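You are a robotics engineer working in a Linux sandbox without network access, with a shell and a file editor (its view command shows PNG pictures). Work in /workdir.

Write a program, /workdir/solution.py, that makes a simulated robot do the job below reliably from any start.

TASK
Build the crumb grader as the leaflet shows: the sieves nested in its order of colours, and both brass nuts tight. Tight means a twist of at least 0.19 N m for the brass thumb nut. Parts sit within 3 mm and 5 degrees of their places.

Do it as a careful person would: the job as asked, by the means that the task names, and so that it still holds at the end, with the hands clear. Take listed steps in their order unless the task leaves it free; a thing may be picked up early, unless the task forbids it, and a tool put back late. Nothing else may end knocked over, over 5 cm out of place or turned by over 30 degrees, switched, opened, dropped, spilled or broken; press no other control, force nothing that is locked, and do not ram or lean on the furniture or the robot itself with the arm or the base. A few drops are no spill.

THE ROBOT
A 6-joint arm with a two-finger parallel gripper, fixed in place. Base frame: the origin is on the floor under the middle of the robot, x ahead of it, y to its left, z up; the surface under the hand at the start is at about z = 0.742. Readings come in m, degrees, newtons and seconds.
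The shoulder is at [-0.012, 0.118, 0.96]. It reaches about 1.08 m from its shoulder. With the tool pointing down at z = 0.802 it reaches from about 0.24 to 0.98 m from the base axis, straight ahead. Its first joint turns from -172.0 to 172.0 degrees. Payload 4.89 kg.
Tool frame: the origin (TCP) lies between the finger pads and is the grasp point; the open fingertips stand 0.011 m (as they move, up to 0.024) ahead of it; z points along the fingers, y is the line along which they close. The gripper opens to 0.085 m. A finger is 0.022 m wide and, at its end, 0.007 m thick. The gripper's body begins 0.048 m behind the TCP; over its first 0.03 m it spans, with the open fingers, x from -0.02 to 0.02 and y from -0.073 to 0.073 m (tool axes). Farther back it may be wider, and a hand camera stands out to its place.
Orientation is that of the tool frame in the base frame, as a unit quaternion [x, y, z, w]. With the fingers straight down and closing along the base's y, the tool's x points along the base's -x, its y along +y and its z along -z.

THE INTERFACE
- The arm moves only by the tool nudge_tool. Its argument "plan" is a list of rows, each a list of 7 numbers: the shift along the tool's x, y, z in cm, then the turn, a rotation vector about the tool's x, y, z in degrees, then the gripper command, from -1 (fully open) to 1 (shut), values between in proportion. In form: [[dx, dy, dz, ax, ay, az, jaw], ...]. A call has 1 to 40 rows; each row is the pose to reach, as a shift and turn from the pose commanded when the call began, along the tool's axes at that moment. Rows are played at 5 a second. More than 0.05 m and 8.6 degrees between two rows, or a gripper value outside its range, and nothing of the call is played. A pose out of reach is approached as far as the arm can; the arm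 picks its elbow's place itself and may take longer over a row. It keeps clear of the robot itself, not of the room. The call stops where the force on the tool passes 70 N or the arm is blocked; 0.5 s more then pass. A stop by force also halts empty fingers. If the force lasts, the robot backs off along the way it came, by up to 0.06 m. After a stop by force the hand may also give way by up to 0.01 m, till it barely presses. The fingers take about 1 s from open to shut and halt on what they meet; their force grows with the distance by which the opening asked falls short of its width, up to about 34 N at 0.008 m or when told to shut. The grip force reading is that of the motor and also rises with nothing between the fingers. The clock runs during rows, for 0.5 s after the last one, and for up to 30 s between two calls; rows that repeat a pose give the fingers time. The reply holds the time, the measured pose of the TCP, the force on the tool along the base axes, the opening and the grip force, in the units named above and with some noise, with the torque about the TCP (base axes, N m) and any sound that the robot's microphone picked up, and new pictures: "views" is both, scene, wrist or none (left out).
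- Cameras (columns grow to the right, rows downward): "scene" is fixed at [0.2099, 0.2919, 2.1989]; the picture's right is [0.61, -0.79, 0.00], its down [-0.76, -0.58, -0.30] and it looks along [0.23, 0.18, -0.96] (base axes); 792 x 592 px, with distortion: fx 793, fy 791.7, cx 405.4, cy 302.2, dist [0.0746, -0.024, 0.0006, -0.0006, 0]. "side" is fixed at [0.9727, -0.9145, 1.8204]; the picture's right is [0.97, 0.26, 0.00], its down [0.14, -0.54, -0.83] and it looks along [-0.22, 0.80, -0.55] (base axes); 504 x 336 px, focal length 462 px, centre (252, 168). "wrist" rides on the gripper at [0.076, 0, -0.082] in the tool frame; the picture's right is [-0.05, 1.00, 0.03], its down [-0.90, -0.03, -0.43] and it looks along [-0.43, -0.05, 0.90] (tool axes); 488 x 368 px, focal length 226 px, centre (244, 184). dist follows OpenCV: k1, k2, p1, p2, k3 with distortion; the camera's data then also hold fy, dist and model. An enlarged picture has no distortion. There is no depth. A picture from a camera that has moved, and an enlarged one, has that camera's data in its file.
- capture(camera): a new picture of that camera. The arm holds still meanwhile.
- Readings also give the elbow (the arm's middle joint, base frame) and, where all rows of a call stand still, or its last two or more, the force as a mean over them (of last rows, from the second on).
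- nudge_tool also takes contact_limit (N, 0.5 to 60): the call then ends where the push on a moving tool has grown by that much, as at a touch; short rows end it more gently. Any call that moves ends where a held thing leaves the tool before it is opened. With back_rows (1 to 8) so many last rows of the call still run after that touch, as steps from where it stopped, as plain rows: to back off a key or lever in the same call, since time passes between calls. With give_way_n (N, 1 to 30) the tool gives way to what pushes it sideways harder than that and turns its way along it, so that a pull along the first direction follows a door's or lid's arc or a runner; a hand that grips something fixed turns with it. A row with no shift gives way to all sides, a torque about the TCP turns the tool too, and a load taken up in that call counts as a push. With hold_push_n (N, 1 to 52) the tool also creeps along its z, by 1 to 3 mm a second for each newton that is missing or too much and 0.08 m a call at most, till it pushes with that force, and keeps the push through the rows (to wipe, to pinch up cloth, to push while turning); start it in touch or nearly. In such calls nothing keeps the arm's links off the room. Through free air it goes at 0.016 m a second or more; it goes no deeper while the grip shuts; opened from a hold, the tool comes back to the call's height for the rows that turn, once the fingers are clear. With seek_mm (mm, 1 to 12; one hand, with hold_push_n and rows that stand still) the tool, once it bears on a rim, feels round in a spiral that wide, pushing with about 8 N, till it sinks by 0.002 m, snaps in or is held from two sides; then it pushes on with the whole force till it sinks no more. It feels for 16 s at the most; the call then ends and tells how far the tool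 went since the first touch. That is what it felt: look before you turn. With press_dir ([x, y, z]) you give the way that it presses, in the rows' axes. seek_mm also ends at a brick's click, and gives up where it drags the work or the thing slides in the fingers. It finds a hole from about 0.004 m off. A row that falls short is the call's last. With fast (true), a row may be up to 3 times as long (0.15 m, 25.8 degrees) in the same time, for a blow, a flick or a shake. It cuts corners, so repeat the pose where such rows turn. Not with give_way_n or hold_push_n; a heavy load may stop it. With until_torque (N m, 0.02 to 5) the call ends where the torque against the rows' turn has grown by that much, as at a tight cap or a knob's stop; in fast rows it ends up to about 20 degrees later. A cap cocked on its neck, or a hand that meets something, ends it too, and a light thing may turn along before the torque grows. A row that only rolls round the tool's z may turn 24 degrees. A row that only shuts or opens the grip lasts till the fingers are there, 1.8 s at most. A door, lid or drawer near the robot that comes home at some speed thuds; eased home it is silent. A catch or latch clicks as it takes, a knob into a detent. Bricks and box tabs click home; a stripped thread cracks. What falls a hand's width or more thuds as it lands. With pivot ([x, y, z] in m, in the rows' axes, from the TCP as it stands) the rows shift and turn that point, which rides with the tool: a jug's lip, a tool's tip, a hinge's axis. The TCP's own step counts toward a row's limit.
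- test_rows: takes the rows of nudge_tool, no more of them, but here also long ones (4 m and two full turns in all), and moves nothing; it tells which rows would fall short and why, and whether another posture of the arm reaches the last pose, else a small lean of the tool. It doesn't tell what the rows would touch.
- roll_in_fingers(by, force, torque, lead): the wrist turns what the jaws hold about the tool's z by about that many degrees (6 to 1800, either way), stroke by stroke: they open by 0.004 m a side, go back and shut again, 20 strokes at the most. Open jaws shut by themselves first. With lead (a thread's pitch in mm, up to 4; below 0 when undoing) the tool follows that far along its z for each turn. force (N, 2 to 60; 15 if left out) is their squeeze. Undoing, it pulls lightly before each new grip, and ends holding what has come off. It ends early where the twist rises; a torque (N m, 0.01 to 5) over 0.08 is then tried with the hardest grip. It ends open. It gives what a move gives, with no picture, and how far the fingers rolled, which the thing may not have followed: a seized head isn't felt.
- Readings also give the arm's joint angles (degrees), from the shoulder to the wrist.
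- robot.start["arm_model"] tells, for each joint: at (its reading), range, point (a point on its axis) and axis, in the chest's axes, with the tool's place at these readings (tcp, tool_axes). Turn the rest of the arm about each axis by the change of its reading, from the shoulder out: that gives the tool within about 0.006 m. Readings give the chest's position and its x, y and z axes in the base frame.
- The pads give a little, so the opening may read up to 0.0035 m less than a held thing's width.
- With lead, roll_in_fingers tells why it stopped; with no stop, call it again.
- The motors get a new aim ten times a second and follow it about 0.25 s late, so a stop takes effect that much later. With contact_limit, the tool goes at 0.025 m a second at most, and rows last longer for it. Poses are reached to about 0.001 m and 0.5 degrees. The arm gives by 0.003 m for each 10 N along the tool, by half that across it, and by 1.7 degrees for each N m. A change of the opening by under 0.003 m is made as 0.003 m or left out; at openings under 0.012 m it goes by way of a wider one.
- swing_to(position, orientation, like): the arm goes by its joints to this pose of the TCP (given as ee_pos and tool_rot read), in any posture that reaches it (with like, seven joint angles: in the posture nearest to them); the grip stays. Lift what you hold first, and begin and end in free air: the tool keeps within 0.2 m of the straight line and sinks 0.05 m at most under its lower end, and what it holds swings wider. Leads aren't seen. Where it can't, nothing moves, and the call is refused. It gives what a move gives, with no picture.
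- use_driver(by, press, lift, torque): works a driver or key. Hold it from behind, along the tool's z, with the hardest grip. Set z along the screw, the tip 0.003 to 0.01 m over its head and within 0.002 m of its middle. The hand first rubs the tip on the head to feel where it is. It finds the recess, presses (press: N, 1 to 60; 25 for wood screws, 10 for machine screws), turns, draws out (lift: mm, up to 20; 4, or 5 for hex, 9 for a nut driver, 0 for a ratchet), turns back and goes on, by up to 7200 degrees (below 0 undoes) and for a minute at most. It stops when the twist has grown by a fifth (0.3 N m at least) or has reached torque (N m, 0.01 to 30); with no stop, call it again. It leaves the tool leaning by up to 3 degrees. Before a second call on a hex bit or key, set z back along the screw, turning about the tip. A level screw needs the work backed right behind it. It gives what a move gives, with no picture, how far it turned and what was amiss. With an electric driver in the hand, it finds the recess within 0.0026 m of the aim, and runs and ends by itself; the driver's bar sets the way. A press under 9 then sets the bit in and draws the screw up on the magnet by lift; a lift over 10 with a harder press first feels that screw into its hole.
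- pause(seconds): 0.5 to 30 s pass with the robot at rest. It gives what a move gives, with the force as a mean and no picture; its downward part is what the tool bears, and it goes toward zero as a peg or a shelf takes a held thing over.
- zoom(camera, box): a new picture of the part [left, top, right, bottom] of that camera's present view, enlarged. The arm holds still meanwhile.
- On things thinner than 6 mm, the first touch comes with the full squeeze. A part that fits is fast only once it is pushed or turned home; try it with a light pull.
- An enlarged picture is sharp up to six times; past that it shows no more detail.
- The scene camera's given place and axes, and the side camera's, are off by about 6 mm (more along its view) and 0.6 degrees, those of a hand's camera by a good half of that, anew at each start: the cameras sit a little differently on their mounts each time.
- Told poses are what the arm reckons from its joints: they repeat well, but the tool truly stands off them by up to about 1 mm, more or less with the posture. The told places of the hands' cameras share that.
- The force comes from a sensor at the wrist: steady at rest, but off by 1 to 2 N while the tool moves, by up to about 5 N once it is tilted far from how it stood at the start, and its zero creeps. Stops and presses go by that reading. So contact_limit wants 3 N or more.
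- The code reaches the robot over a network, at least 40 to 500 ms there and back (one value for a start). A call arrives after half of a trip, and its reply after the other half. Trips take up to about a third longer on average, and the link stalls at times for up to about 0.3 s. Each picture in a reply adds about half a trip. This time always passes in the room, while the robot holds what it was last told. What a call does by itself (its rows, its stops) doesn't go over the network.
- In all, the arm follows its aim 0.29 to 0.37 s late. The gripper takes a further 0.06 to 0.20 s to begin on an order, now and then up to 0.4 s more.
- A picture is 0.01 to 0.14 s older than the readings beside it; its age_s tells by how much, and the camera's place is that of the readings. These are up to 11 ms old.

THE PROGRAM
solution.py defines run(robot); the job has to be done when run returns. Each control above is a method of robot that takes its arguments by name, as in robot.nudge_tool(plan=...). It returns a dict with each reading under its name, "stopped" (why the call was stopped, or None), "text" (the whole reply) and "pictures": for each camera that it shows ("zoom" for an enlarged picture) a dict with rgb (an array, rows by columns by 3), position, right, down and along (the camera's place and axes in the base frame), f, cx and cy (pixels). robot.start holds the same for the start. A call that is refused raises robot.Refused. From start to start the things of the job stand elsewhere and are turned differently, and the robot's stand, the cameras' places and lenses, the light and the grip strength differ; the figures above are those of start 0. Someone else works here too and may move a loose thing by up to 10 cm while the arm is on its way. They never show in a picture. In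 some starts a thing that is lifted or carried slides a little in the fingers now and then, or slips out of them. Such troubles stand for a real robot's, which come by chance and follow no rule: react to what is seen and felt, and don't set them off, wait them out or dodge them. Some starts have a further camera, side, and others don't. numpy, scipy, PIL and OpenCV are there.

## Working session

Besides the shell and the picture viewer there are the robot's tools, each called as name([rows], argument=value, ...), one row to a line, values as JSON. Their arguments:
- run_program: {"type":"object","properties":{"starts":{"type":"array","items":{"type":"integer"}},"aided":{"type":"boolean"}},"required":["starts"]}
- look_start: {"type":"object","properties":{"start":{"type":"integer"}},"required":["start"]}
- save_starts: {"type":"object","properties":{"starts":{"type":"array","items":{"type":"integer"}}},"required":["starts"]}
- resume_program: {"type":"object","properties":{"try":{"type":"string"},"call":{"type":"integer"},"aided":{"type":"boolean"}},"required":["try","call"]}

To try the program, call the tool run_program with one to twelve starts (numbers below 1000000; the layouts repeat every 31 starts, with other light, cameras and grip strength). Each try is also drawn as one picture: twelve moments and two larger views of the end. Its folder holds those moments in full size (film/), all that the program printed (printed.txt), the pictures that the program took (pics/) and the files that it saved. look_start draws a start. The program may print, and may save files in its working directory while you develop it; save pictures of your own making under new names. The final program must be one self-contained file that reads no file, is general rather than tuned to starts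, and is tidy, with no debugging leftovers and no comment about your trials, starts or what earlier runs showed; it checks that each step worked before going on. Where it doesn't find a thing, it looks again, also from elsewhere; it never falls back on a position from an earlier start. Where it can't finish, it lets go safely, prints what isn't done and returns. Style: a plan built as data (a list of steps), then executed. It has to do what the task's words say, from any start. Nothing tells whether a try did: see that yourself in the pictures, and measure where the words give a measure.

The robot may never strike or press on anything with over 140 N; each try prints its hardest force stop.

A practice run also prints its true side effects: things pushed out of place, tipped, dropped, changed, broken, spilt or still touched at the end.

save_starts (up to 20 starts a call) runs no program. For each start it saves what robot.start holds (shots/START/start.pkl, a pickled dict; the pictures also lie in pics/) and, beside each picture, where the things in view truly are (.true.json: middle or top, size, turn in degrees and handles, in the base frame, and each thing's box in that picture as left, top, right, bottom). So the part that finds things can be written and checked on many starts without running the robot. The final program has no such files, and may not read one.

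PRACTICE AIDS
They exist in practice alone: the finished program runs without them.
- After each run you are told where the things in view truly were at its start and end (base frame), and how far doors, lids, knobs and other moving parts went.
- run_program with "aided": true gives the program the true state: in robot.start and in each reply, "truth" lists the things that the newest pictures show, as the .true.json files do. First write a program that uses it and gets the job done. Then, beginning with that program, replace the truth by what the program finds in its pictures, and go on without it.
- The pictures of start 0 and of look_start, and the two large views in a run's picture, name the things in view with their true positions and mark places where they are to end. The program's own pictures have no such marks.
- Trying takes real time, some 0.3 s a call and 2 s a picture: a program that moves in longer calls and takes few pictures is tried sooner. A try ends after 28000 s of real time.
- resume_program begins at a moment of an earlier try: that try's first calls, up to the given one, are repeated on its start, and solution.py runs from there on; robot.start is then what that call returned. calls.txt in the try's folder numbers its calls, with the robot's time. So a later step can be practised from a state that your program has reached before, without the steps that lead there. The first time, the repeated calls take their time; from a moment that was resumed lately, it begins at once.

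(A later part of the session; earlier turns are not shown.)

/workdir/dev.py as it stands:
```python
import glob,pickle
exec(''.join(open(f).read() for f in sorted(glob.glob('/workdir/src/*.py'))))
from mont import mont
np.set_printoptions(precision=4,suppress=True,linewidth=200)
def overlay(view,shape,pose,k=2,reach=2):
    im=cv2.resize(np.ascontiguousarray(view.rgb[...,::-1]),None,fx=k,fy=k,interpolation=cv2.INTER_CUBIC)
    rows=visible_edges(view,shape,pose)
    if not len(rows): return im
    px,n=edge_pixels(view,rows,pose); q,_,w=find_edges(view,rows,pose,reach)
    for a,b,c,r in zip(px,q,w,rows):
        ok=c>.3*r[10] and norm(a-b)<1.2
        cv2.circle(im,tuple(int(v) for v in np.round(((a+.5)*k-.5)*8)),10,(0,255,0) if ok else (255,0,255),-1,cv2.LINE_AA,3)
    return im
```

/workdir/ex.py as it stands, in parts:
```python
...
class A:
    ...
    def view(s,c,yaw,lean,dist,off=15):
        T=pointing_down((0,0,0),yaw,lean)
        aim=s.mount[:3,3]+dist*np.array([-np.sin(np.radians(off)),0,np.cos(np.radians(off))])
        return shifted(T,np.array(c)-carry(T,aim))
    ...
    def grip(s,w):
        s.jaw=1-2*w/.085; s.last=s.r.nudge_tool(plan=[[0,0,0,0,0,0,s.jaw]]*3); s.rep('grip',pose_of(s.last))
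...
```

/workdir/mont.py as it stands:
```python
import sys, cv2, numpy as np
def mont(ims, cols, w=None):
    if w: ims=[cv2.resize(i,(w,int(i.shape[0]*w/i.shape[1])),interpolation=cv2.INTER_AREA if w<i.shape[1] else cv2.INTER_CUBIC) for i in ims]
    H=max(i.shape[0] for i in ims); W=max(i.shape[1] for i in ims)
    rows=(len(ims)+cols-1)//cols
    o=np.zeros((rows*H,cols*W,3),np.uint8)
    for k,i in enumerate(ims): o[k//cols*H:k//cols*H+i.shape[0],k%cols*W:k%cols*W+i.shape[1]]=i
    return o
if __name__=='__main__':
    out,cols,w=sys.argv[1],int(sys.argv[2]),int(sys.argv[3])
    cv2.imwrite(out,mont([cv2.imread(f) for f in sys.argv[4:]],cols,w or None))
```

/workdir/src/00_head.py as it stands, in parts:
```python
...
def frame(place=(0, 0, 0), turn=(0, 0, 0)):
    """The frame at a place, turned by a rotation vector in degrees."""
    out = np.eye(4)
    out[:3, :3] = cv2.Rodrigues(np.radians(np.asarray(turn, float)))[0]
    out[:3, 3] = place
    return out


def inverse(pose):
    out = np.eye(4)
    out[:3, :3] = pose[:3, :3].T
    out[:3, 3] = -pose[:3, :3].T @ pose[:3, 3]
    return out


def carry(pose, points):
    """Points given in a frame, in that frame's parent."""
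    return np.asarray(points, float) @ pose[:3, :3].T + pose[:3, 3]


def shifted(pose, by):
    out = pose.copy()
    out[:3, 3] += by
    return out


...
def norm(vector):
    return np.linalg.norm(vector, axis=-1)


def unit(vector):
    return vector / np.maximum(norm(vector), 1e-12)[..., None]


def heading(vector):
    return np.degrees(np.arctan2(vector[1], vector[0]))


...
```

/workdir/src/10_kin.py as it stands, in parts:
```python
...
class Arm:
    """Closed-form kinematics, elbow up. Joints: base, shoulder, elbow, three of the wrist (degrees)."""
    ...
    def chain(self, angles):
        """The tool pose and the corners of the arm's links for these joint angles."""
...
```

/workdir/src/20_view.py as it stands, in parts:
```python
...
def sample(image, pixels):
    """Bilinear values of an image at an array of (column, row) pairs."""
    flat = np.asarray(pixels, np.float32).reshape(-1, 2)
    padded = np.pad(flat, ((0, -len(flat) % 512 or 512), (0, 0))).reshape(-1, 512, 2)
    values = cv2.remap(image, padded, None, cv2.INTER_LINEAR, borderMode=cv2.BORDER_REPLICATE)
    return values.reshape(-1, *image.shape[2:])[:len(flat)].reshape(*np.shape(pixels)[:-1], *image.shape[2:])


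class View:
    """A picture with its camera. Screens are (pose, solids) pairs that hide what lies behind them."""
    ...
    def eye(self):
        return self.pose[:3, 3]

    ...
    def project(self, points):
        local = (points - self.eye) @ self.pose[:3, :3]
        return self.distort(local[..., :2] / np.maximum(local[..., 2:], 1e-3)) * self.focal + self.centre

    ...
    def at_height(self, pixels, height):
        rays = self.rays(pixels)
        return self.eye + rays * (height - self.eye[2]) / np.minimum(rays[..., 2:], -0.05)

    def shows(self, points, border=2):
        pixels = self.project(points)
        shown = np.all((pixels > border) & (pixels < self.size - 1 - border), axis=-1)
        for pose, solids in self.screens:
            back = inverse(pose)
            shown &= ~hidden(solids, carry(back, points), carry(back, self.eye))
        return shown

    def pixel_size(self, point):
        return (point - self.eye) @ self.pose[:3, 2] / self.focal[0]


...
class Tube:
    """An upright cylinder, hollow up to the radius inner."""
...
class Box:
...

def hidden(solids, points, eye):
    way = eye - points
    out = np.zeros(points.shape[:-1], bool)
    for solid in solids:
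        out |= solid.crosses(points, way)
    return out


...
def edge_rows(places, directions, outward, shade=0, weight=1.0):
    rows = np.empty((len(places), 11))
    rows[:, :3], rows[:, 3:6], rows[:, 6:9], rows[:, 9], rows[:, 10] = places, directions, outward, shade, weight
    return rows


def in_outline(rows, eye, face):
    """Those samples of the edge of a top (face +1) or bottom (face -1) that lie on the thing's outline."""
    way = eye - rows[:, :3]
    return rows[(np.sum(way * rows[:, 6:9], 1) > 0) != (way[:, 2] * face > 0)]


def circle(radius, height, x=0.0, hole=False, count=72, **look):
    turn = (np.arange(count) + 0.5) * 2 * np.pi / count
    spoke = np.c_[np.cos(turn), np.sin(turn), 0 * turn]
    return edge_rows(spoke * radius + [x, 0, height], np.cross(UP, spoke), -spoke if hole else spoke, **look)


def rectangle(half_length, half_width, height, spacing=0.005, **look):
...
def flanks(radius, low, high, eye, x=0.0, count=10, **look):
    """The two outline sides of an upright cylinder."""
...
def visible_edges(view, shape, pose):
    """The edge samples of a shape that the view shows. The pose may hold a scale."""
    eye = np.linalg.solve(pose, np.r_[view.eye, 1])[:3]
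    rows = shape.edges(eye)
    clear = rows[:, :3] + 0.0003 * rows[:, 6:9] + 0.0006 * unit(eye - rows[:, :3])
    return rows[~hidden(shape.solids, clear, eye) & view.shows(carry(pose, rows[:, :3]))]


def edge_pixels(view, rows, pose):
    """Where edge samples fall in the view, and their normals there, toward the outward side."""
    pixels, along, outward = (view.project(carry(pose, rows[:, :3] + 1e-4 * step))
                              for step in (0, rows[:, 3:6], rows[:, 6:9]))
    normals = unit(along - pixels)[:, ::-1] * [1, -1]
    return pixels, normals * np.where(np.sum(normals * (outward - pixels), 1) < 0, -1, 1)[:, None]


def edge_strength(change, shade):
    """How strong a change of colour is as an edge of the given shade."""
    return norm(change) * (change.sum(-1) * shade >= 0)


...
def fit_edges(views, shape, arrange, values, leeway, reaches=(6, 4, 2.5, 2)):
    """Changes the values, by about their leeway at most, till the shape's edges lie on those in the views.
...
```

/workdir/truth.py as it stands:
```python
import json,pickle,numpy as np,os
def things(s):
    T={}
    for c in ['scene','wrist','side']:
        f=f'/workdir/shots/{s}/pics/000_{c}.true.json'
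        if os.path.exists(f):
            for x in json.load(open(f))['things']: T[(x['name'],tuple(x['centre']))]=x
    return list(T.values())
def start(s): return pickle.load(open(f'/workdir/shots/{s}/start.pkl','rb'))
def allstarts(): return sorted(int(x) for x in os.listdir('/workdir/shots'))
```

View /workdir/v/a.png

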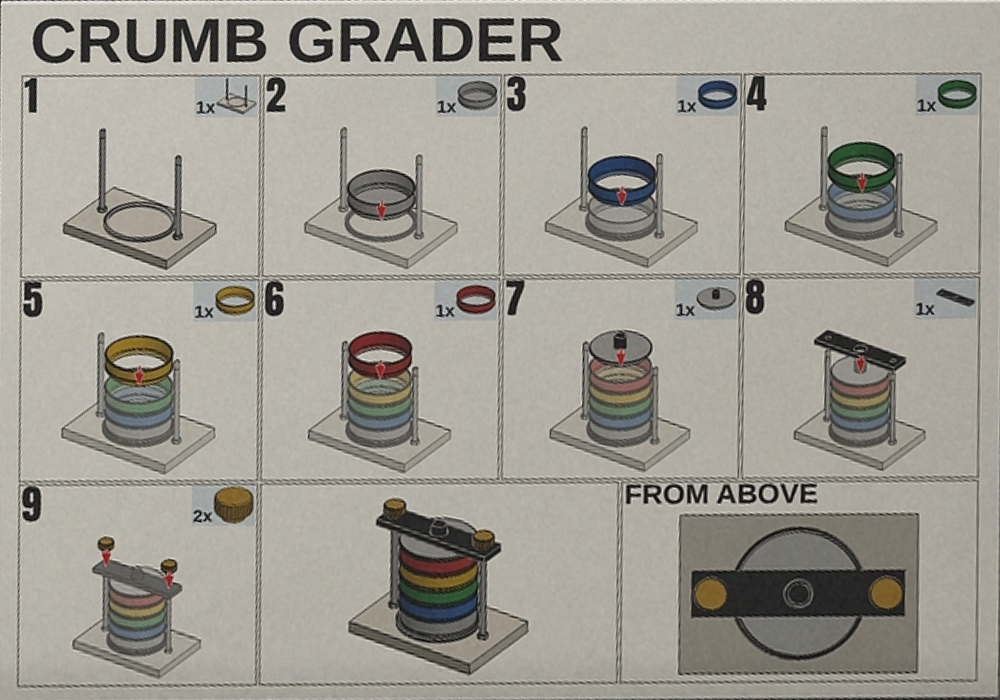

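```bash
cd /workdir; cat > src/25_search.py <<'E'
def best_pose(view, shape, pose, trials, blur):
    """Of the trial poses round a pose, the one with most of the view's edges under the shape's own."""
    rows = visible_edges(view, shape, pose)
    if len(rows) < 10:
        return pose
    blur = max(blur / view.pixel_size(carry(pose, rows[:, :3].mean(0))), 0.7)
    tone = cv2.GaussianBlur(view.tone, (0, 0), blur)
    scores = []
    for batch in np.array_split(np.array(trials), 1 + len(trials) // 500):
        pixels, normals = edge_pixels(view, rows, batch)
        across, along = (sample(tone, pixels + blur * way) - sample(tone, pixels - blur * way)
                         for way in (normals, normals[..., ::-1] * [1, -1]))
        strength = np.maximum(edge_strength(across, rows[:, 9]) - norm(along), 0)
        scores.extend(strength / (strength + 0.06) @ rows[:, 10])
    return trials[int(np.argmax(scores))]


def spread(half, step):
    return np.arange(-round(half / step), round(half / step) + 1) * step


def scan(view, shape, centre, half, count):
    """Level poses, within half of the centre, where the view has edges like the shape's outline; best first."""
    cell, outline = shape.cell, shape.outline
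    margin = int(norm(outline[:, :2]).max() / cell) + 2
    steps = spread(half + margin * cell, cell)
    grid = np.stack([*np.meshgrid(steps, steps), np.full((len(steps),) * 2, outline[0, 2])], -1) + centre
    blur = 0.35 * cell / max(view.pixel_size(centre), 1e-4)
    top = sample(cv2.GaussianBlur(view.tone, (0, 0), blur), view.project(grid))
    shown = cv2.resize(view.shows(grid[::3, ::3]).astype(np.float32), top.shape[:2]) > 0.99
    by_x, by_y = (cv2.Sobel(top, -1, *order, scale=0.25) for order in ((1, 0), (0, 1)))
    changes = [by_x * float(np.cos(turn)) + by_y * float(np.sin(turn)) for turn in np.arange(12) * np.pi / 12]
    sizes = [np.sqrt(cv2.transform(change * change, np.ones((1, 3)))) for change in changes]
    evidence = {}
    for way, change in enumerate(changes):
        strength = np.maximum(sizes[way] - 1.5 * sizes[way - 6] - 0.015, 0)
        lighter = cv2.transform(change, np.ones((1, 3)))
        for shade in {sign * value for value in outline[:, 9] for sign in (1, -1)}:
            votes = cv2.dilate(strength / (strength + 0.08) * (lighter * shade >= 0), np.ones((3, 3)))
            evidence[way, shade] = np.where(shown, votes, np.float32(0.2))
    side = len(steps) - 2 * margin
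    best, best_yaw = np.zeros((side, side), np.float32), np.zeros((side, side))
    for yaw in shape.yaws:
        turned = frame(turn=(0, 0, yaw))
        score = np.zeros_like(best)
        for place, outward, shade in zip(carry(turned, outline[:, :3]), carry(turned, outline[:, 6:9]), outline[:, 9]):
            flip, way = divmod(round(heading(outward) / 15) % 24, 12)
            column, row = np.round(place[:2] / cell).astype(int) + margin
            score += evidence[way, -shade if flip else shade][row:row + side, column:column + side]
        best_yaw[score > best] = yaw
        best = np.maximum(best, score)
    best = cv2.GaussianBlur(best, (0, 0), 0.8) / len(outline)
    poses = []
    while len(poses) < count and best.max() > 0.22:
        row, column = np.unravel_index(np.argmax(best), best.shape)
        poses.append(frame(centre + [steps[column + margin], steps[row + margin], 0], (0, 0, best_yaw[row, column])))
        cv2.circle(best, (int(column), int(row)), max(margin // 3, 4), 0, -1)
    return poses


def fit_level(view, shape, pose):
    """Refines the place and heading of a thing that stands level; also gives the share of edges that fit."""
    step = max(0.0007, 0.7 * view.pixel_size(pose[:3, 3]))
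    shifts, turns = spread(6 * step, step), (spread(3, 1) if len(shape.yaws) > 1 else [0])
    trials = [pose @ frame((x, y, 0), (0, 0, turn)) for x in shifts for y in shifts for turn in turns]
    pose = best_pose(view, shape, pose, trials, 0.6 * step)

    def arrange(values):
        return [pose @ frame((*values[:2], 0), (0, 0, values[2]))]

    values, share = fit_edges([view], shape, arrange, [0, 0, 0], [0.003, 0.003, 2], (3, 2, 2))
    return arrange(values)[0], share


def find(view, shape, centre, half, count=3):
    """The poses at which the view shows such a thing standing on the level of the centre; best first."""
    fits = [fit_level(view, shape, pose) for pose in scan(view, shape, np.asarray(centre), half, count)]
    poses = []
    for pose, share in sorted(fits, key=lambda fit: -fit[1]):
        whole = view.shows(carry(pose, shape.outline[:, :3])).mean() > 0.55
        new = all(norm(pose[:3, 3] - other[:3, 3]) > shape.radius for other in poses)
        if share > 0.5 and whole and new and shape.looks_right(view, pose):
            poses.append(pose)
    return poses


HUES = {"red": 3, "yellow": 46, "green": 135, "blue": 217}


def colours_at(view, points):
    """The name of the colour at each point that the view shows; "grey" where it is pale."""
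    every = view.rgb[::4, ::4].reshape(-1, 3) + 8.0
    tints = every / every.mean(1, keepdims=True)
    plain = tints[np.ptp(tints, axis=1) < 0.35]
    cast = np.median(plain, axis=0) if len(plain) > 50 else 1
    rgb = (sample(view.rgb, view.project(points)) + 8.0) / cast
    hue, saturation, _ = cv2.cvtColor(rgb[None].astype(np.float32), cv2.COLOR_RGB2HSV)[0].T
    off = abs((hue[:, None] - list(HUES.values()) + 180) % 360 - 180)
    names = np.where((saturation > 0.36) & (off.min(1) < 40), np.array(list(HUES))[off.argmin(1)], "grey")
    return names[view.shows(points)]


def colour_share(view, pose, rows, colour):
    names = colours_at(view, carry(pose, rows[:, :3]))
    return np.sum(names == colour) / max(len(names), 1)


def lightness(view, pose, rows):
    points = carry(pose, rows[:, :3])
    tones = sample(view.tone, view.project(points))[view.shows(points)]
    return np.median(tones.mean(1)) if len(tones) else np.nan


E
python3 - <<'E'
s=open('/workdir/src/20_view.py').read()
s=s.replace('''    normals = unit(along - pixels)[:, ::-1] * [1, -1]
    return pixels, normals * np.where(np.sum(normals * (outward - pixels), 1) < 0, -1, 1)[:, None]''','''    normals = unit(along - pixels)[..., ::-1] * [1, -1]
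    return pixels, normals * np.where(np.sum(normals * (outward - pixels), -1, keepdims=True) < 0, -1, 1)''')
s=s.replace('''def hidden(solids''','''def rod(start, end, radius):
    """A cylinder round the line between two points and a radius beyond each, as a (pose, solids) pair."""
    axis = unit(end - start)
    across = unit(np.cross(axis, np.eye(3)[np.argmin(abs(axis))]))
    pose = np.eye(4)
    pose[:3] = np.c_[across, np.cross(axis, across), axis, start]
    return pose, [Tube(radius, -radius, norm(end - start) + radius)]


def hidden(solids''')
open('/workdir/src/20_view.py','w').write(s)
s=open('/workdir/src/00_head.py').read()
s=s.replace('''    """Points given in a frame, in that frame's parent."""
    return np.asarray(points, float) @ pose[:3, :3].T + pose[:3, 3]''','''    """Points given in a frame (or in each of a stack of frames), in that frame's parent."""
    origin = pose[:3, 3] if pose.ndim == 2 else pose[:, None, :3, 3]
    return np.asarray(points, float) @ np.swapaxes(pose[..., :3, :3], -1, -2) + origin''')
open('/workdir/src/00_head.py','w').write(s)
E
cat > src/30_shapes.py <<'E'
# ---------------------------------------------------------------- the things
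# Each has its origin under its middle. Sizes are in mm at scale 1; the scale is measured on the stand.

class Stand:
    cell, yaws = 0.002, range(0, 180, 4)

    def __init__(self, scale):
        self.mm = mm = scale / 1000
        self.radius, self.plate, self.height = 115 * mm, 18 * mm, 166.5 * mm
        self.posts = 70 * mm, -70 * mm
        self.solids = [Box((-94.5 * mm, -64.5 * mm, 0), (94.5 * mm, 64.5 * mm, 17.5 * mm)),
                       Tube(54 * mm, 0, 23.5 * mm, 50 * mm)] + [Tube(4 * mm, 0, 165.5 * mm, x=x) for x in self.posts]
        self.outline = np.vstack([circle(54.5 * mm, 20 * mm, count=20, shade=1),
                                  circle(49 * mm, 20 * mm, hole=True, count=20, shade=1),
                                  rectangle(95 * mm, 65 * mm, 20 * mm, 0.02, shade=-1)])

    def edges(self, eye):
        mm = self.mm
        rows = [in_outline(circle(radius * mm, height * mm, hole=hole, shade=1), eye, face)
                for radius, hole in ((54.35, False), (49.7, True)) for height, face in ((23.8, 1), (18, -1))]
        rows.append(in_outline(rectangle(94.75 * mm, 64.65 * mm, 17.5 * mm, shade=-1, weight=0.5), eye, 1))
        for x in self.posts:
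            rows += [flanks(3.95 * mm, 32 * mm, 150 * mm, eye, x, count=16, weight=0.6),
                     circle(3 * mm, self.height, x, count=16)]
        return np.vstack(rows)

    def looks_right(self, view, pose):
        ring, plate = (lightness(view, pose, circle(radius * self.mm, 22 * self.mm)) for radius in (52, 35))
        return plate > ring + 0.25


class Leaflet:
    """A sheet that leans back over a flat foot; its origin is under the middle of its lower edge."""
    cell, yaws = 0.006, range(0, 360, 3)
    SLANT, ASPECT = 62.0, 0.707
    STEP_PANELS = ((0.51, 0.11, 0.74, 0.39), (0.75, 0.11, 0.98, 0.39), (0.03, 0.4, 0.26, 0.68), (0.27, 0.4, 0.5, 0.68))
    STACK_PANEL = (0.415, 0.785, 0.46, 0.92)

    def __init__(self, width):
        self.width = width
        self.sheet = frame((0, 0, 0.003), (self.SLANT, 0, 0))
        self.solids = []
        self.outline = edge_rows(np.linspace(-0.47, 0.47, 24)[:, None] * [width, 0, 0], [1, 0, 0], [0, -1, 0], -1)

    def edges(self, eye):
        rows = rectangle(self.width / 2, self.width * self.ASPECT / 2, 0, 0.012, shade=-1)
        rows[:, 1] += self.width * self.ASPECT / 2
        rows[:, :9] = (rows[:, :9].reshape(-1, 3) @ self.sheet[:3, :3].T).reshape(-1, 9)
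        rows[:, :3] += self.sheet[:3, 3]
        return rows

    def panel(self, left, top, right, bottom, count=60):
        """A grid of points on the sheet, row by row; the bounds are shares of its width and height."""
        across, down = (axis.ravel() for axis in np.meshgrid(np.linspace(left, right, count), np.linspace(top, bottom, count)))
        return carry(self.sheet, np.c_[across - 0.5, (1 - down) * self.ASPECT, 0 * down] * self.width)

    def bodies(self, pose):
        width = self.width
        return [(pose @ self.sheet, [Box((-width / 2, 0, -0.004), (width / 2, self.ASPECT * width, 0))]),
                (pose, [Box((-width / 2, 0, 0), (width / 2, 0.46 * width, 0.004)),
                        Box((-0.33 * width, 0.24 * width, 0), (0.33 * width, 0.44 * width, 0.44 * width))])]


class Part:
    """What the loose parts share.

    width: across the grip. gap: the opening for taking it. floor: how low the fingertips go on it.
    entry: how far it sinks into its seat. hull: balls (x, y, z, radius) that wrap it.
    """
    cell, yaws = 0.002, (0,)

    def holds(self):
        """Where it can be pinched: (cost, place, heading of the tool's x, tip angles)."""
        return [(0, (0, 0, (self.floor + self.height) / 2), yaw, (0,)) for yaw in range(0, 360, 15)]


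def balls(rows, radius):
    return np.c_[rows[:, :3], np.full(len(rows), radius)]


class Ring(Part):
    """A sieve or, in grey, the bottom pan. It is wider than the jaws open, so it is taken by its wall."""

    def __init__(self, scale, colour):
        self.mm = mm = scale / 1000
        self.colour = colour
        self.radius, self.height, self.entry = 51.5 * mm, 30.6 * mm, 7 * mm
        self.width, self.gap, self.floor = 0.002, 0.022, 13 * mm
        self.solids = [Tube(50.5 * mm, 7.5 * mm, self.height, 49.5 * mm), Tube(47 * mm, 0, 7 * mm)]
        self.outline = circle(51 * mm, self.height, count=32)
        self.hull = np.vstack([balls(circle(46 * mm, height * mm, count=28), 6 * mm) for height in (6, 25)]
                              + [balls(circle(22 * mm, 12 * mm, count=6), 12 * mm)])

    def edges(self, eye):
        mm = self.mm
        ledge = (9 if self.colour == "grey" else 7.3) * mm
        return np.vstack([circle(51.4 * mm, self.height), circle(49.2 * mm, self.height, hole=True),
                          circle(45.8 * mm, ledge, hole=True, weight=0.5),
                          in_outline(circle(51.2 * mm, 7.4 * mm, weight=0.5), eye, -1)])

    def looks_right(self, view, pose):
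        wall = np.vstack([circle(50 * self.mm, height * self.mm) for height in (22, 29)])
        knob, round_it = (lightness(view, pose, circle(r * self.mm, z * self.mm)) for r, z in ((5, 22), (32, 10)))
        return colour_share(view, pose, wall, self.colour) > 0.6 and (self.colour != "grey" or knob > round_it - 0.15)

    def holds(self):
        return [(0, carry(frame(turn=(0, 0, turn)), (50 * self.mm, 0, 22 * self.mm)), turn + 90 * side,
                 side * np.array([0, 8, 16, 24, 30]))
                for turn in range(0, 360, 15) for side in (1, -1)]


class Lid(Part):
    def __init__(self, scale):
        self.mm = mm = scale / 1000
        self.radius, self.height, self.entry, self.top = 51.5 * mm, 32.1 * mm, 7 * mm, 10.1 * mm
        self.width, self.gap, self.floor = 20.5 * mm, 0.04, 14 * mm
        self.solids = [Tube(50.5 * mm, 0, self.top), Tube(10 * mm, 0, 30.5 * mm)]
        self.outline = circle(51 * mm, self.top, count=32)
        self.hull = np.vstack([balls(circle(r * mm, 6 * mm, count=count), 6 * mm) for r, count in ((46, 28), (25, 8))])

    def edges(self, eye):
        mm = self.mm
        return np.vstack([circle(50.6 * mm, self.top), circle(8.5 * mm, self.height, count=24, weight=0.5),
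                          in_outline(circle(10.3 * mm, self.top, count=24, shade=1), eye, -1),
                          flanks(10.3 * mm, 12 * mm, 29 * mm, eye, count=8, shade=1)])

    def looks_right(self, view, pose):
        disc = circle(32 * self.mm, self.top)
        knob = lightness(view, pose, circle(5 * self.mm, 22 * self.mm))
        return knob < lightness(view, pose, disc) - 0.15 and colour_share(view, pose, self.outline, "grey") > 0.4


class Bar(Part):
    yaws = range(0, 180, 3)

    def __init__(self, scale):
        self.mm = mm = scale / 1000
        self.radius, self.height, self.entry = 87 * mm, 10 * mm, 22 * mm
        self.width, self.gap, self.floor = 38 * mm, 0.056, 0.002
        self.solids = [Box((-85 * mm, -19 * mm, 0), (85 * mm, 19 * mm, self.height))]
        self.outline = np.vstack([rectangle(85 * mm, 19 * mm, self.height, 0.01), circle(12 * mm, self.height, count=10)])
        self.hull = balls(rectangle(80 * mm, 14 * mm, 5 * mm, 0.008), 5.5 * mm)

    def edges(self, eye):
        mm = self.mm
        return np.vstack([rectangle(85 * mm, 19 * mm, self.height, 0.004), circle(12.05 * mm, self.height, count=32),
                          in_outline(rectangle(85 * mm, 19 * mm, 0, weight=0.4), eye, -1)]
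                         + [circle(4.7 * mm, self.height, x * mm, count=16) for x in (70, -70)])

    def looks_right(self, view, pose):
        face, round_it = (rectangle(x * self.mm, y * self.mm, self.height) for x, y in ((58, 14), (98, 34)))
        dark = lightness(view, pose, face) < lightness(view, pose, round_it) + 0.15
        return dark and colour_share(view, pose, face, "grey") > 0.8

    def holds(self):
        return [(abs(along) / 6 + abs(skew), (along * self.mm, 0, 6 * self.mm), yaw + skew, (0, 6, -6, 11, -11))
                for along in (0, 25, -25, 50, -50, 72, -72) for yaw in (0, 180) for skew in (0, 18, -18)]


class Nut(Part):
    cell = 0.0015

    def __init__(self, scale):
        self.mm = mm = scale / 1000
        self.radius, self.height, self.entry = 14 * mm, 19 * mm, 2 * mm
        self.width, self.gap, self.floor = 27.6 * mm, 0.042, 6 * mm
        self.solids = [Tube(12.8 * mm, 7 * mm, self.height), Tube(8 * mm, 0, 7 * mm)]
        self.outline = circle(13.3 * mm, self.height, count=20)
        self.hull = np.vstack([balls(circle(8 * mm, 13 * mm, count=8), 6.5 * mm), [0, 0, 8 * mm, 8 * mm]])

    def edges(self, eye):
        mm = self.mm
        return np.vstack([circle(12.8 * mm, self.height), in_outline(circle(13.6 * mm, 7 * mm), eye, -1),
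                          flanks(13.85 * mm, 9 * mm, 17 * mm, eye, count=6),
                          in_outline(circle(8 * mm, 0, count=36), eye, -1)])

    def looks_right(self, view, pose):
        inside, outside = (colour_share(view, pose, circle(r * self.mm, 16 * self.mm), "yellow") for r in (8, 24))
        return inside > 0.7 and outside < 0.35


def find_leaflet(view, stand_place):
    """The leaflet that faces the stand: (shape, pose), or None."""
    fits = []
    guess = Leaflet(0.42)
    for pose in scan(view, guess, stand_place, 0.45, 16):
        if carry(inverse(pose), stand_place)[1] < 0:
            trials = [pose @ frame((x, 0, 0), (0, 0, turn)) @ np.diag([size] * 3 + [1])
                      for x in spread(0.09, 0.006) for turn in spread(3, 1.5) for size in 1 + spread(0.1, 0.02)]
            fits.append(fit_leaflet(view, guess, best_pose(view, guess, pose, trials, 0.004)))
    share, shape, pose = max(fits, key=lambda fit: fit[0], default=(0, None, None))
    return (shape, pose) if share > 0.55 else None


def fit_leaflet(view, shape, pose):
    def arrange(values):
        return [pose @ frame((*values[:2], 0), (values[4], 0, values[2])) @ np.diag([1 + values[3]] * 3 + [1])]

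    values, share = fit_edges([view], shape, arrange, np.zeros(5), [0.01, 0.01, 2, 0.03, 0.3], (8, 5, 3, 2))
    pose = arrange(values)[0]
    sheet = carry(pose, shape.panel(0, 0, 1, 1, 20))
    before = edge_rows(shape.outline[:, :3] - [0, 0.02, 0], 0, 0)
    light = lightness(view, np.eye(4), sheet) > lightness(view, pose, before) + 0.1
    size = norm(pose[:3, 0])
    return share * light * (view.shows(sheet).mean() > 0.5), Leaflet(shape.width * size), pose @ np.diag([1 / size] * 3 + [1])


def read_order(view, shape, pose):
    """The sieves' colours from the bottom up, where the finished stack and the steps in view agree; else None."""
    points = carry(pose, shape.panel(*shape.STACK_PANEL))
    names, heights = colours_at(view, points), points[view.shows(points), 2]
    steps = []
    for panel in shape.STEP_PANELS:
        points = carry(pose, shape.panel(*panel))
        seen = colours_at(view, points)
        colour = max(HUES, key=lambda name: np.sum(seen == name))
        steps.append(colour if len(seen) > 0.9 * len(points) and np.sum(seen == colour) > 0.015 * len(points) else None)
    if set(steps) == set(HUES):
        return steps
    if min(np.sum(names == colour) for colour in HUES) < 40:
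        return None
    order = sorted(HUES, key=lambda colour: np.median(heights[names == colour]))
    return order if all(step in (None, colour) for step, colour in zip(steps, order)) else None


E
cat > t_scene.py <<'E'
from dev import *
from truth import *
import sys,time
def screens(arm,q):
    pose,c=arm.chain(q)
    return [rod(arm.base,c[0],.09),rod(c[0],c[1],.08),rod(c[1],c[2],.055),rod(c[2],c[3],.062),rod(c[3],c[4],.062),rod(c[4],carry(pose,(0,0,-.1)),.055),rod(carry(pose,(0,-.05,-.04)),carry(pose,(0,.05,-.04)),.05),rod(carry(pose,(-.03,0,-.1)),carry(pose,(.08,0,-.1)),.035)]
for s in [int(a) for a in sys.argv[1:]] or allstarts():
    t0=time.time(); d=start(s); T=things(s); arm=Arm(d); v=View(d['pictures']['scene'],screens(arm,np.delete(d['joint angles'],2)))
    st=[t for t in T if t['name']=='sieve stand'][0]; z0=st['foot_top_z'][0]; sc=st['size'][0]/.19
    mid=v.at_height(v.size/2,.742); out=[]
    P=find(v,Stand(.96),mid,.55); sp=np.r_[st['centre'][:2],z0]
    out.append('stand %s vis %.1f dmid %.2f'%([int(norm(p[:2,3]-sp[:2])*1000) for p in P],v.shows(sp+Stand(1).outline[:,:3]).mean(),norm(mid-sp)))
    if P: v.pose=shifted(v.pose,sp-P[0][:3,3])
    L=find_leaflet(v,sp)
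    if L:
        lt=[x for k in allstarts() if k%31==s%31 for x in things(k) if 'leaf' in x['name']]
        out.append('leaf %.3f %s'%(L[0].width,''.join(c[0] for c in read_order(v,*L) or '-'))+(' [%.3f %s]'%(lt[0]['size'][0],((carry(L[1],(0,.23*L[0].width,0))-lt[0]['centre'])[:2]*1000).round()) if lt else '')); v.screens+=L[0].bodies(L[1])
    else: out.append('NOLEAF')
    v.screens.append((frame(sp,(0,0,st['yaw'])),[Box((-.09,-.06,0),(.09,.06,.035))]))
    for name,sh in [('bottom pan',Ring(sc,'grey'))]+[(c+' sieve',Ring(sc,c)) for c in HUES]+[('sieve lid',Lid(sc)),('clamp bar',Bar(sc)),('brass thumb nut',Nut(sc))]:
        P=find(v,sh,sp,.65,14 if not isinstance(sh,Bar) else 4); tr=[np.array(t['centre']) for t in T if t['name']==name]
        for t in tr:
            e=min([norm(p[:2,3]-t[:2]) for p in P]+[9]); vis=v.shows(np.r_[t[:2],z0]+sh.outline[:,:3]).mean()
            if e>.009 and vis>.6: out.append('%s MISS %.3f vis %.1f'%(name,e,vis))
        for i,p in enumerate(P):
            if min(norm(p[:2,3]-t[:2]) for t in tr)>.02: out.append('%s FALSE#%d %s %.2f'%(name,i,p[:2,3].round(2),fit_level(v,sh,p)[1]))
    print(s,' | '.join(out),'%.0fs'%(time.time()-t0),flush=True)
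E
export OPENBLAS_NUM_THREADS=1; python3 t_scene.py $(seq 0 14) > /tmp/a.txt & python3 t_scene.py $(seq 15 30) >/tmp/b.txt; wait; cat /tmp/a.txt /tmp/b.txt
```

```text
0 stand [32, 367] vis 0.6 dmid 0.05 | leaf 0.420 - 7s
1 stand [14] vis 1.0 dmid 0.05 | leaf 0.444 - [0.430 [11.  2.]] | bottom pan FALSE#0 [0.46 0.84] 0.95 | bottom pan FALSE#1 [0.26 0.58] 0.93 7s
2 stand [7, 215] vis 1.0 dmid 0.15 | leaf 0.411 - | green sieve MISS 9.000 vis 1.0 7s
3 stand [378] vis 0.4 dmid 0.26 | NOLEAF | bottom pan FALSE#0 [0.46 0.24] 0.63 | bottom pan FALSE#1 [0.72 0.24] 0.64 | bottom pan FALSE#2 [0.72 0.51] 0.58 | bottom pan FALSE#3 [0.85 0.74] 0.58 | bottom pan FALSE#4 [0.86 0.79] 0.56 | red sieve MISS 9.000 vis 0.8 | green sieve MISS 9.000 vis 1.0 | blue sieve MISS 9.000 vis 1.0 | sieve lid FALSE#0 [0.59 0.39] 0.93 | sieve lid FALSE#1 [0.67 0.57] 0.57 | sieve lid FALSE#2 [0.86 0.83] 0.56 | clamp bar FALSE#0 [0.5  0.68] 0.99 | brass thumb nut MISS 9.000 vis 1.0 | brass thumb nut MISS 9.000 vis 1.0 7s
4 stand [8] vis 1.0 dmid 0.08 | leaf 0.452 - [0.444 [14. -2.]] | bottom pan FALSE#0 [0.48 0.54] 0.95 | green sieve MISS 9.000 vis 1.0 | clamp bar FALSE#1 [1.08 0.28] 0.62 | clamp bar FALSE#2 [1.07 0.46] 0.61 7s
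5 stand [12] vis 1.0 dmid 0.07 | leaf 0.447 - | bottom pan FALSE#1 [0.94 0.33] 0.66 7s
6 stand [14] vis 1.0 dmid 0.16 | leaf 0.446 - | bottom pan FALSE#1 [0.57 0.19] 0.82 | green sieve MISS 9.000 vis 1.0 7s
7 stand [5, 248] vis 1.0 dmid 0.10 | leaf 0.423 - | bottom pan FALSE#1 [ 1.01 -0.42] 0.65 7s
8 stand [10] vis 1.0 dmid 0.13 | leaf 0.395 - | bottom pan MISS 0.009 vis 1.0 | bottom pan FALSE#1 [0.69 0.28] 0.89 | bottom pan FALSE#2 [0.7  0.44] 0.80 | red sieve MISS 0.010 vis 1.0 | clamp bar FALSE#1 [1.34 0.73] 0.58 7s
9 stand [12] vis 1.0 dmid 0.07 | leaf 0.449 - | bottom pan FALSE#1 [0.61 0.11] 0.61 | bottom pan FALSE#2 [0.1  0.65] 0.86 7s
10 stand [19] vis 1.0 dmid 0.08 | leaf 0.430 - [0.397 [17.  1.]] | bottom pan FALSE#1 [0.74 0.21] 0.67 | bottom pan FALSE#2 [0.22 0.9 ] 0.90 | green sieve MISS 0.010 vis 1.0 | brass thumb nut MISS 0.010 vis 1.0 7s
11 stand [11] vis 1.0 dmid 0.03 | leaf 0.402 - [0.404 [ 0. -3.]] | bottom pan FALSE#1 [0.69 0.52] 0.94 | clamp bar FALSE#1 [0.14 0.65] 0.59 7s
12 stand [2] vis 1.0 dmid 0.08 | leaf 0.441 - | bottom pan FALSE#1 [0.8  0.12] 0.84 | bottom pan FALSE#2 [0.31 0.45] 0.56 7s
13 stand [10] vis 1.0 dmid 0.06 | leaf 0.445 - | bottom pan FALSE#0 [0.91 0.32] 0.51 | green sieve MISS 0.010 vis 1.0 7s
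14 stand [] vis 0.4 dmid 0.11 | leaf 0.456 - | bottom pan FALSE#1 [0.34 0.48] 0.59 | bottom pan FALSE#2 [0.84 0.22] 0.92 | green sieve MISS 0.014 vis 1.0 | blue sieve MISS 0.013 vis 1.0 | clamp bar FALSE#1 [-0.09  0.4 ] 0.56 | clamp bar FALSE#2 [1.08 0.87] 0.50 | brass thumb nut MISS 0.014 vis 1.0 7s
15 stand [11] vis 1.0 dmid 0.06 | leaf 0.448 - | bottom pan FALSE#1 [0.37 0.95] 0.61 | bottom pan FALSE#2 [0.33 0.51] 0.91 | bottom pan FALSE#3 [0.3  0.68] 0.90 7s
16 stand [174] vis 0.4 dmid 0.15 | leaf 0.459 - | bottom pan MISS 0.080 vis 1.0 | bottom pan FALSE#0 [0.79 0.07] 0.91 | bottom pan FALSE#1 [1.06 0.06] 0.64 | bottom pan FALSE#2 [0.47 0.67] 0.56 | bottom pan FALSE#3 [0.69 0.28] 0.60 | red sieve MISS 0.165 vis 1.0 | red sieve FALSE#0 [0.47 0.7 ] 0.97 | green sieve FALSE#0 [1.08 0.06] 0.97 | blue sieve MISS 0.174 vis 1.0 | blue sieve FALSE#0 [ 1.   -0.22] 0.93 | sieve lid MISS 9.000 vis 1.0 | brass thumb nut MISS 0.173 vis 1.0 | brass thumb nut MISS 0.132 vis 1.0 | brass thumb nut FALSE#0 [ 0.9  -0.02] 0.89 | brass thumb nut FALSE#1 [0.89 0.03] 0.89 8s
17 stand [11, 203] vis 1.0 dmid 0.10 | leaf 0.414 - | bottom pan FALSE#0 [0.41 0.69] 0.94 | bottom pan FALSE#1 [0.15 0.81] 0.61 | bottom pan FALSE#2 [0.21 0.54] 0.95 | bottom pan FALSE#3 [0.96 0.25] 0.65 | clamp bar FALSE#1 [0.59 1.02] 0.65 6s
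18 stand [5, 229] vis 0.8 dmid 0.07 | leaf 0.455 - | bottom pan FALSE#1 [0.35 0.72] 0.96 | clamp bar FALSE#1 [0.44 1.07] 0.60 | clamp bar FALSE#2 [-0.21  0.43] 0.57 7s
19 stand [18] vis 1.0 dmid 0.08 | leaf 0.428 - [0.433 [-4. -3.]] | bottom pan FALSE#1 [0.23 0.6 ] 0.69 | bottom pan FALSE#2 [0.53 0.27] 0.79 | bottom pan FALSE#3 [0.47 0.58] 0.86 | clamp bar FALSE#1 [-0.21  0.4 ] 0.51 6s
20 stand [8] vis 1.0 dmid 0.06 | leaf 0.406 - | bottom pan FALSE#1 [0.7  0.27] 0.89 | green sieve MISS 9.000 vis 1.0 6s
21 stand [12] vis 1.0 dmid 0.09 | leaf 0.427 - | bottom pan FALSE#1 [0.85 0.19] 0.96 7s
22 stand [12] vis 0.9 dmid 0.14 | leaf 0.412 - | bottom pan FALSE#1 [0.17 0.76] 0.62 | bottom pan FALSE#2 [0.72 0.4 ] 0.95 7s
23 stand [9] vis 0.7 dmid 0.12 | leaf 0.415 - | bottom pan FALSE#1 [0.18 0.79] 0.95 | bottom pan FALSE#2 [0.33 0.66] 0.95 7s
24 stand [12] vis 0.6 dmid 0.14 | leaf 0.421 - [0.414 [ 9. 11.]] | bottom pan FALSE#1 [0.36 0.71] 0.94 | green sieve MISS 9.000 vis 1.0 7s
25 stand [6] vis 1.0 dmid 0.06 | leaf 0.427 - | bottom pan FALSE#1 [0.09 0.72] 0.54 7s
26 stand [7] vis 1.0 dmid 0.05 | leaf 0.439 - [0.422 [-7.  7.]] | bottom pan FALSE#1 [ 0.86 -0.18] 0.85 | bottom pan FALSE#2 [ 0.57 -0.08] 0.96 | green sieve MISS 9.000 vis 1.0 | clamp bar FALSE#1 [ 0.29 -0.79] 0.55 7s
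27 stand [9] vis 1.0 dmid 0.13 | leaf 0.448 - [0.423 [ 3. 16.]] | bottom pan FALSE#1 [ 0.55 -0.3 ] 0.83 | green sieve MISS 9.000 vis 1.0 | clamp bar FALSE#1 [1.08 0.58] 0.57 | clamp bar FALSE#2 [0.13 0.49] 0.53 8s
28 stand [] vis 0.4 dmid 0.09 | leaf 0.454 - [0.449 [12.  8.]] | bottom pan FALSE#1 [0.49 0.23] 0.87 | green sieve MISS 9.000 vis 1.0 | sieve lid MISS 0.009 vis 1.0 | clamp bar FALSE#1 [0.55 0.97] 0.61 | clamp bar FALSE#2 [0.48 1.04] 0.62 7s
29 stand [12] vis 1.0 dmid 0.08 | leaf 0.418 - | bottom pan FALSE#1 [0.12 0.77] 0.96 | bottom pan FALSE#2 [0.5  0.39] 0.95 7s
30 stand [14] vis 1.0 dmid 0.11 | leaf 0.383 - | bottom pan FALSE#1 [0.26 0.78] 0.75 | yellow sieve MISS 0.013 vis 1.0 | green sieve MISS 0.011 vis 1.0 | clamp bar MISS 0.011 vis 1.0 7s
```

```bash
cd /workdir; cat > t_col.py <<'E'
from dev import *
from truth import *
exec(open('t_scene.py').read().split('for s in')[0].split('import sys,time')[1])
def hsv(view,points):
    every = view.rgb[::4, ::4].reshape(-1, 3) + 8.0
    tints = every / every.mean(1, keepdims=True)
    cast = np.median(tints[np.ptp(tints, axis=1) < 0.35], axis=0)
    rgb = (sample(view.rgb, view.project(points)) + 8.0) / cast
    return cv2.cvtColor(rgb[None].astype(np.float32), cv2.COLOR_RGB2HSV)[0]
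from collections import defaultdict
R=defaultdict(list)
for s in allstarts():
  for cam in ('scene','wrist'):
    d=start(s); T=things(s); arm=Arm(d); v=View(d['pictures'][cam],screens(arm,np.delete(d['joint angles'],2)) if cam=='scene' else [])
    if cam=='wrist': v.size=np.array([488,235])
    st=[t for t in T if t['name']=='sieve stand'][0]; z0=st['foot_top_z'][0]; sc=st['size'][0]/.19
    for name,sh in [('bottom pan',Ring(sc,'grey'))]+[(c+' sieve',Ring(sc,c)) for c in HUES]+[('sieve lid',Lid(sc)),('clamp bar',Bar(sc)),('brass thumb nut',Nut(sc)),('sieve stand',Stand(sc))]:
        t=[t for t in T if t['name']==name][0]; c=np.r_[t['centre'][:2],z0]
        if v.shows(c+sh.outline[:,:3]).mean()<.95: continue
        P=scan(v,sh,c,.025,1)
        if not P: print('none',s,cam,name); continue
        p,share=fit_level(v,sh,P[0]); mm=sh.mm
        rows=np.vstack([circle(50*mm,h*mm) for h in (22,29)]) if not isinstance(sh,Nut) else circle(8*mm,16*mm)
        h=hsv(v,carry(p,rows[:,:3])); L=lambda r,z:lightness(v,p,circle(r*mm,z*mm))
        k=L(5,22)-L(32,10)
        if isinstance(sh,Bar): k=lightness(v,p,rectangle(58*mm,14*mm,.01))-lightness(v,p,rectangle(98*mm,34*mm,.01))
        if isinstance(sh,Stand): k=L(52,22)-L(35,22)
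        R[name,cam].append([np.median((h[:,0]+40)%360-40),np.percentile(h[:,1],40),np.percentile(h[:,1],75),share,k])
for k in sorted(R): a=np.array(R[k]); print(k,len(a),a.min(0).round(2),np.median(a,0).round(2),a.max(0).round(2))
E
python3 t_col.py
```

```text
('blue sieve', 'scene') 52 [214.75   0.38   0.46   0.75   0.01] [219.15   0.47   0.58   0.93   0.03] [222.88   0.54   0.66   0.98   0.05]
('blue sieve', 'wrist') 17 [217.72   0.4    0.49   0.66   0.01] [220.98   0.52   0.61   0.89   0.02] [224.24   0.59   0.66   0.98   0.04]
('bottom pan', 'scene') 48 [46.74  0.02  0.04  0.77  0.01] [219.59   0.03   0.06   0.88   0.03] [250.5    0.07   0.11   0.97   0.07]
('bottom pan', 'wrist') 8 [143.54   0.02   0.04   0.75   0.03] [220.25   0.03   0.06   0.85   0.05] [232.79   0.04   0.08   0.89   0.08]
('brass thumb nut', 'scene') 52 [38.61  0.44  0.58  0.74   nan] [43.24  0.66  0.69  0.95   nan] [52.96  0.75  0.76  1.     nan]
('brass thumb nut', 'wrist') 10 [39.91  0.6   0.62  0.92 -0.17] [43.09  0.65  0.66  0.98 -0.11] [44.86  0.71  0.74  1.    0.19]
('clamp bar', 'scene') 60 [156.68   0.01   0.02   0.79  -0.41] [210.08   0.02   0.04   0.96  -0.28] [236.47   0.05   0.07   1.    -0.18]
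('clamp bar', 'wrist') 3 [46.29  0.02  0.03  0.87 -0.32] [212.81   0.02   0.03   0.95  -0.27] [214.69   0.04   0.05   0.98  -0.21]
('green sieve', 'scene') 48 [122.65   0.28   0.36   0.76  -0.  ] [131.92   0.37   0.49   0.93   0.03] [139.99   0.47   0.58   0.99   0.05]
('green sieve', 'wrist') 10 [125.62   0.32   0.44   0.68   0.  ] [132.49   0.41   0.5    0.87   0.02] [138.99   0.49   0.58   0.96   0.04]
('red sieve', 'scene') 49 [-5.34  0.44  0.52  0.72  0.02] [2.87 0.52 0.62 0.93 0.05] [8.78 0.63 0.76 0.98 0.09]
('red sieve', 'wrist') 12 [-4.45  0.48  0.6   0.57  0.03] [0.16 0.53 0.66 0.89 0.05] [7.68 0.7  0.78 0.97 0.09]
('sieve lid', 'scene') 49 [27.04  0.01  0.02  0.91 -0.76] [203.86   0.02   0.04   0.99  -0.64] [238.29   0.08   0.09   1.    -0.57]
('sieve lid', 'wrist') 13 [29.17  0.01  0.02  0.79 -0.98] [113.49   0.02   0.04   0.99  -0.75] [233.1    0.04   0.08   1.    -0.6 ]
('sieve stand', 'scene') 45 [-2.89  0.02  0.04  0.93 -0.79] [39.95  0.05  0.06  0.97 -0.7 ] [248.66   0.08   0.1    1.    -0.47]
('sieve stand', 'wrist') 8 [20.85  0.03  0.04  0.6  -0.84] [47.29  0.04  0.06  0.97 -0.78] [165.58   0.06   0.07   1.    -0.71]
('yellow sieve', 'scene') 50 [40.38  0.41  0.47  0.86  0.01] [44.33  0.58  0.73  0.95  0.04] [47.93  0.7   0.86  0.99  0.08]
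('yellow sieve', 'wrist') 11 [40.24  0.51  0.69  0.75  0.01] [44.35  0.64  0.76  0.94  0.03] [46.13  0.75  0.83  0.99  0.07]
```

```bash
cd /workdir; python3 - <<'E'
import re
s=open('src/25_search.py').read()
s=s.replace('saturation > 0.36','saturation > 0.22').replace('share > 0.5 and','share > 0.66 and').replace('{"red": 3, "yellow": 46, "green": 135, "blue": 217}','{"red": 2, "yellow": 44, "green": 132, "blue": 219}')
open('src/25_search.py','w').write(s)
s=open('src/30_shapes.py').read()
s=s.replace('plate > ring + 0.25','plate > ring + 0.35').replace('knob < lightness(view, pose, disc) - 0.15','knob < lightness(view, pose, disc) - 0.28').replace('knob > round_it - 0.15','knob > round_it - 0.28')
s=re.sub(r'STEP_PANELS = .*','STEP_PANELS = ((0.67, 0.08, 0.76, 0.19), (0.91, 0.08, 0.99, 0.19), (0.19, 0.37, 0.28, 0.48), (0.43, 0.37, 0.52, 0.48))',s)
s=s.replace("(self.colour != \"grey\" or knob > round_it - 0.28)","(self.colour != \"grey\" or knob > round_it - 0.28)")
open('src/30_shapes.py','w').write(s)
E
cat > t_leaf.py <<'E'
from dev import *
from truth import *
exec(open('t_scene.py').read().split('for s in')[0].split('import sys,time')[1])
ims=[]
for s in [10,27,26,1,30,4]:
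    d=start(s); T=things(s); arm=Arm(d); v=View(d['pictures']['scene'],screens(arm,np.delete(d['joint angles'],2)))
    st=[t for t in T if t['name']=='sieve stand'][0]; z0=st['foot_top_z'][0]; sp=np.r_[st['centre'][:2],z0]
    L=find_leaflet(v,sp); im=overlay(v,*L,k=1.3); u=v.project(carry(L[1],L[0].panel(0,0,1,1,2)))*1.3; a=np.maximum(u.min(0)-20,0).astype(int); b=(u.max(0)+20).astype(int)
    ims.append(im[a[1]:b[1],a[0]:b[0]]); print(s,fit_leaflet(v,*L)[0],read_order(v,*L))
cv2.imwrite('v/a.png',mont(ims,3))
E
python3 t_leaf.py
```

```text
10 0.6700739422480443 ['blue', 'green', 'yellow', 'red']
27 0.7963762948056683 None
26 0.9148936170212766 ['blue', 'green', 'yellow', 'red']
1 0.851063829787234 ['blue', 'green', 'yellow', 'red']
30 0.8425925925925926 None
4 0.7096774193548387 ['blue', 'green', 'yellow', 'red']
```

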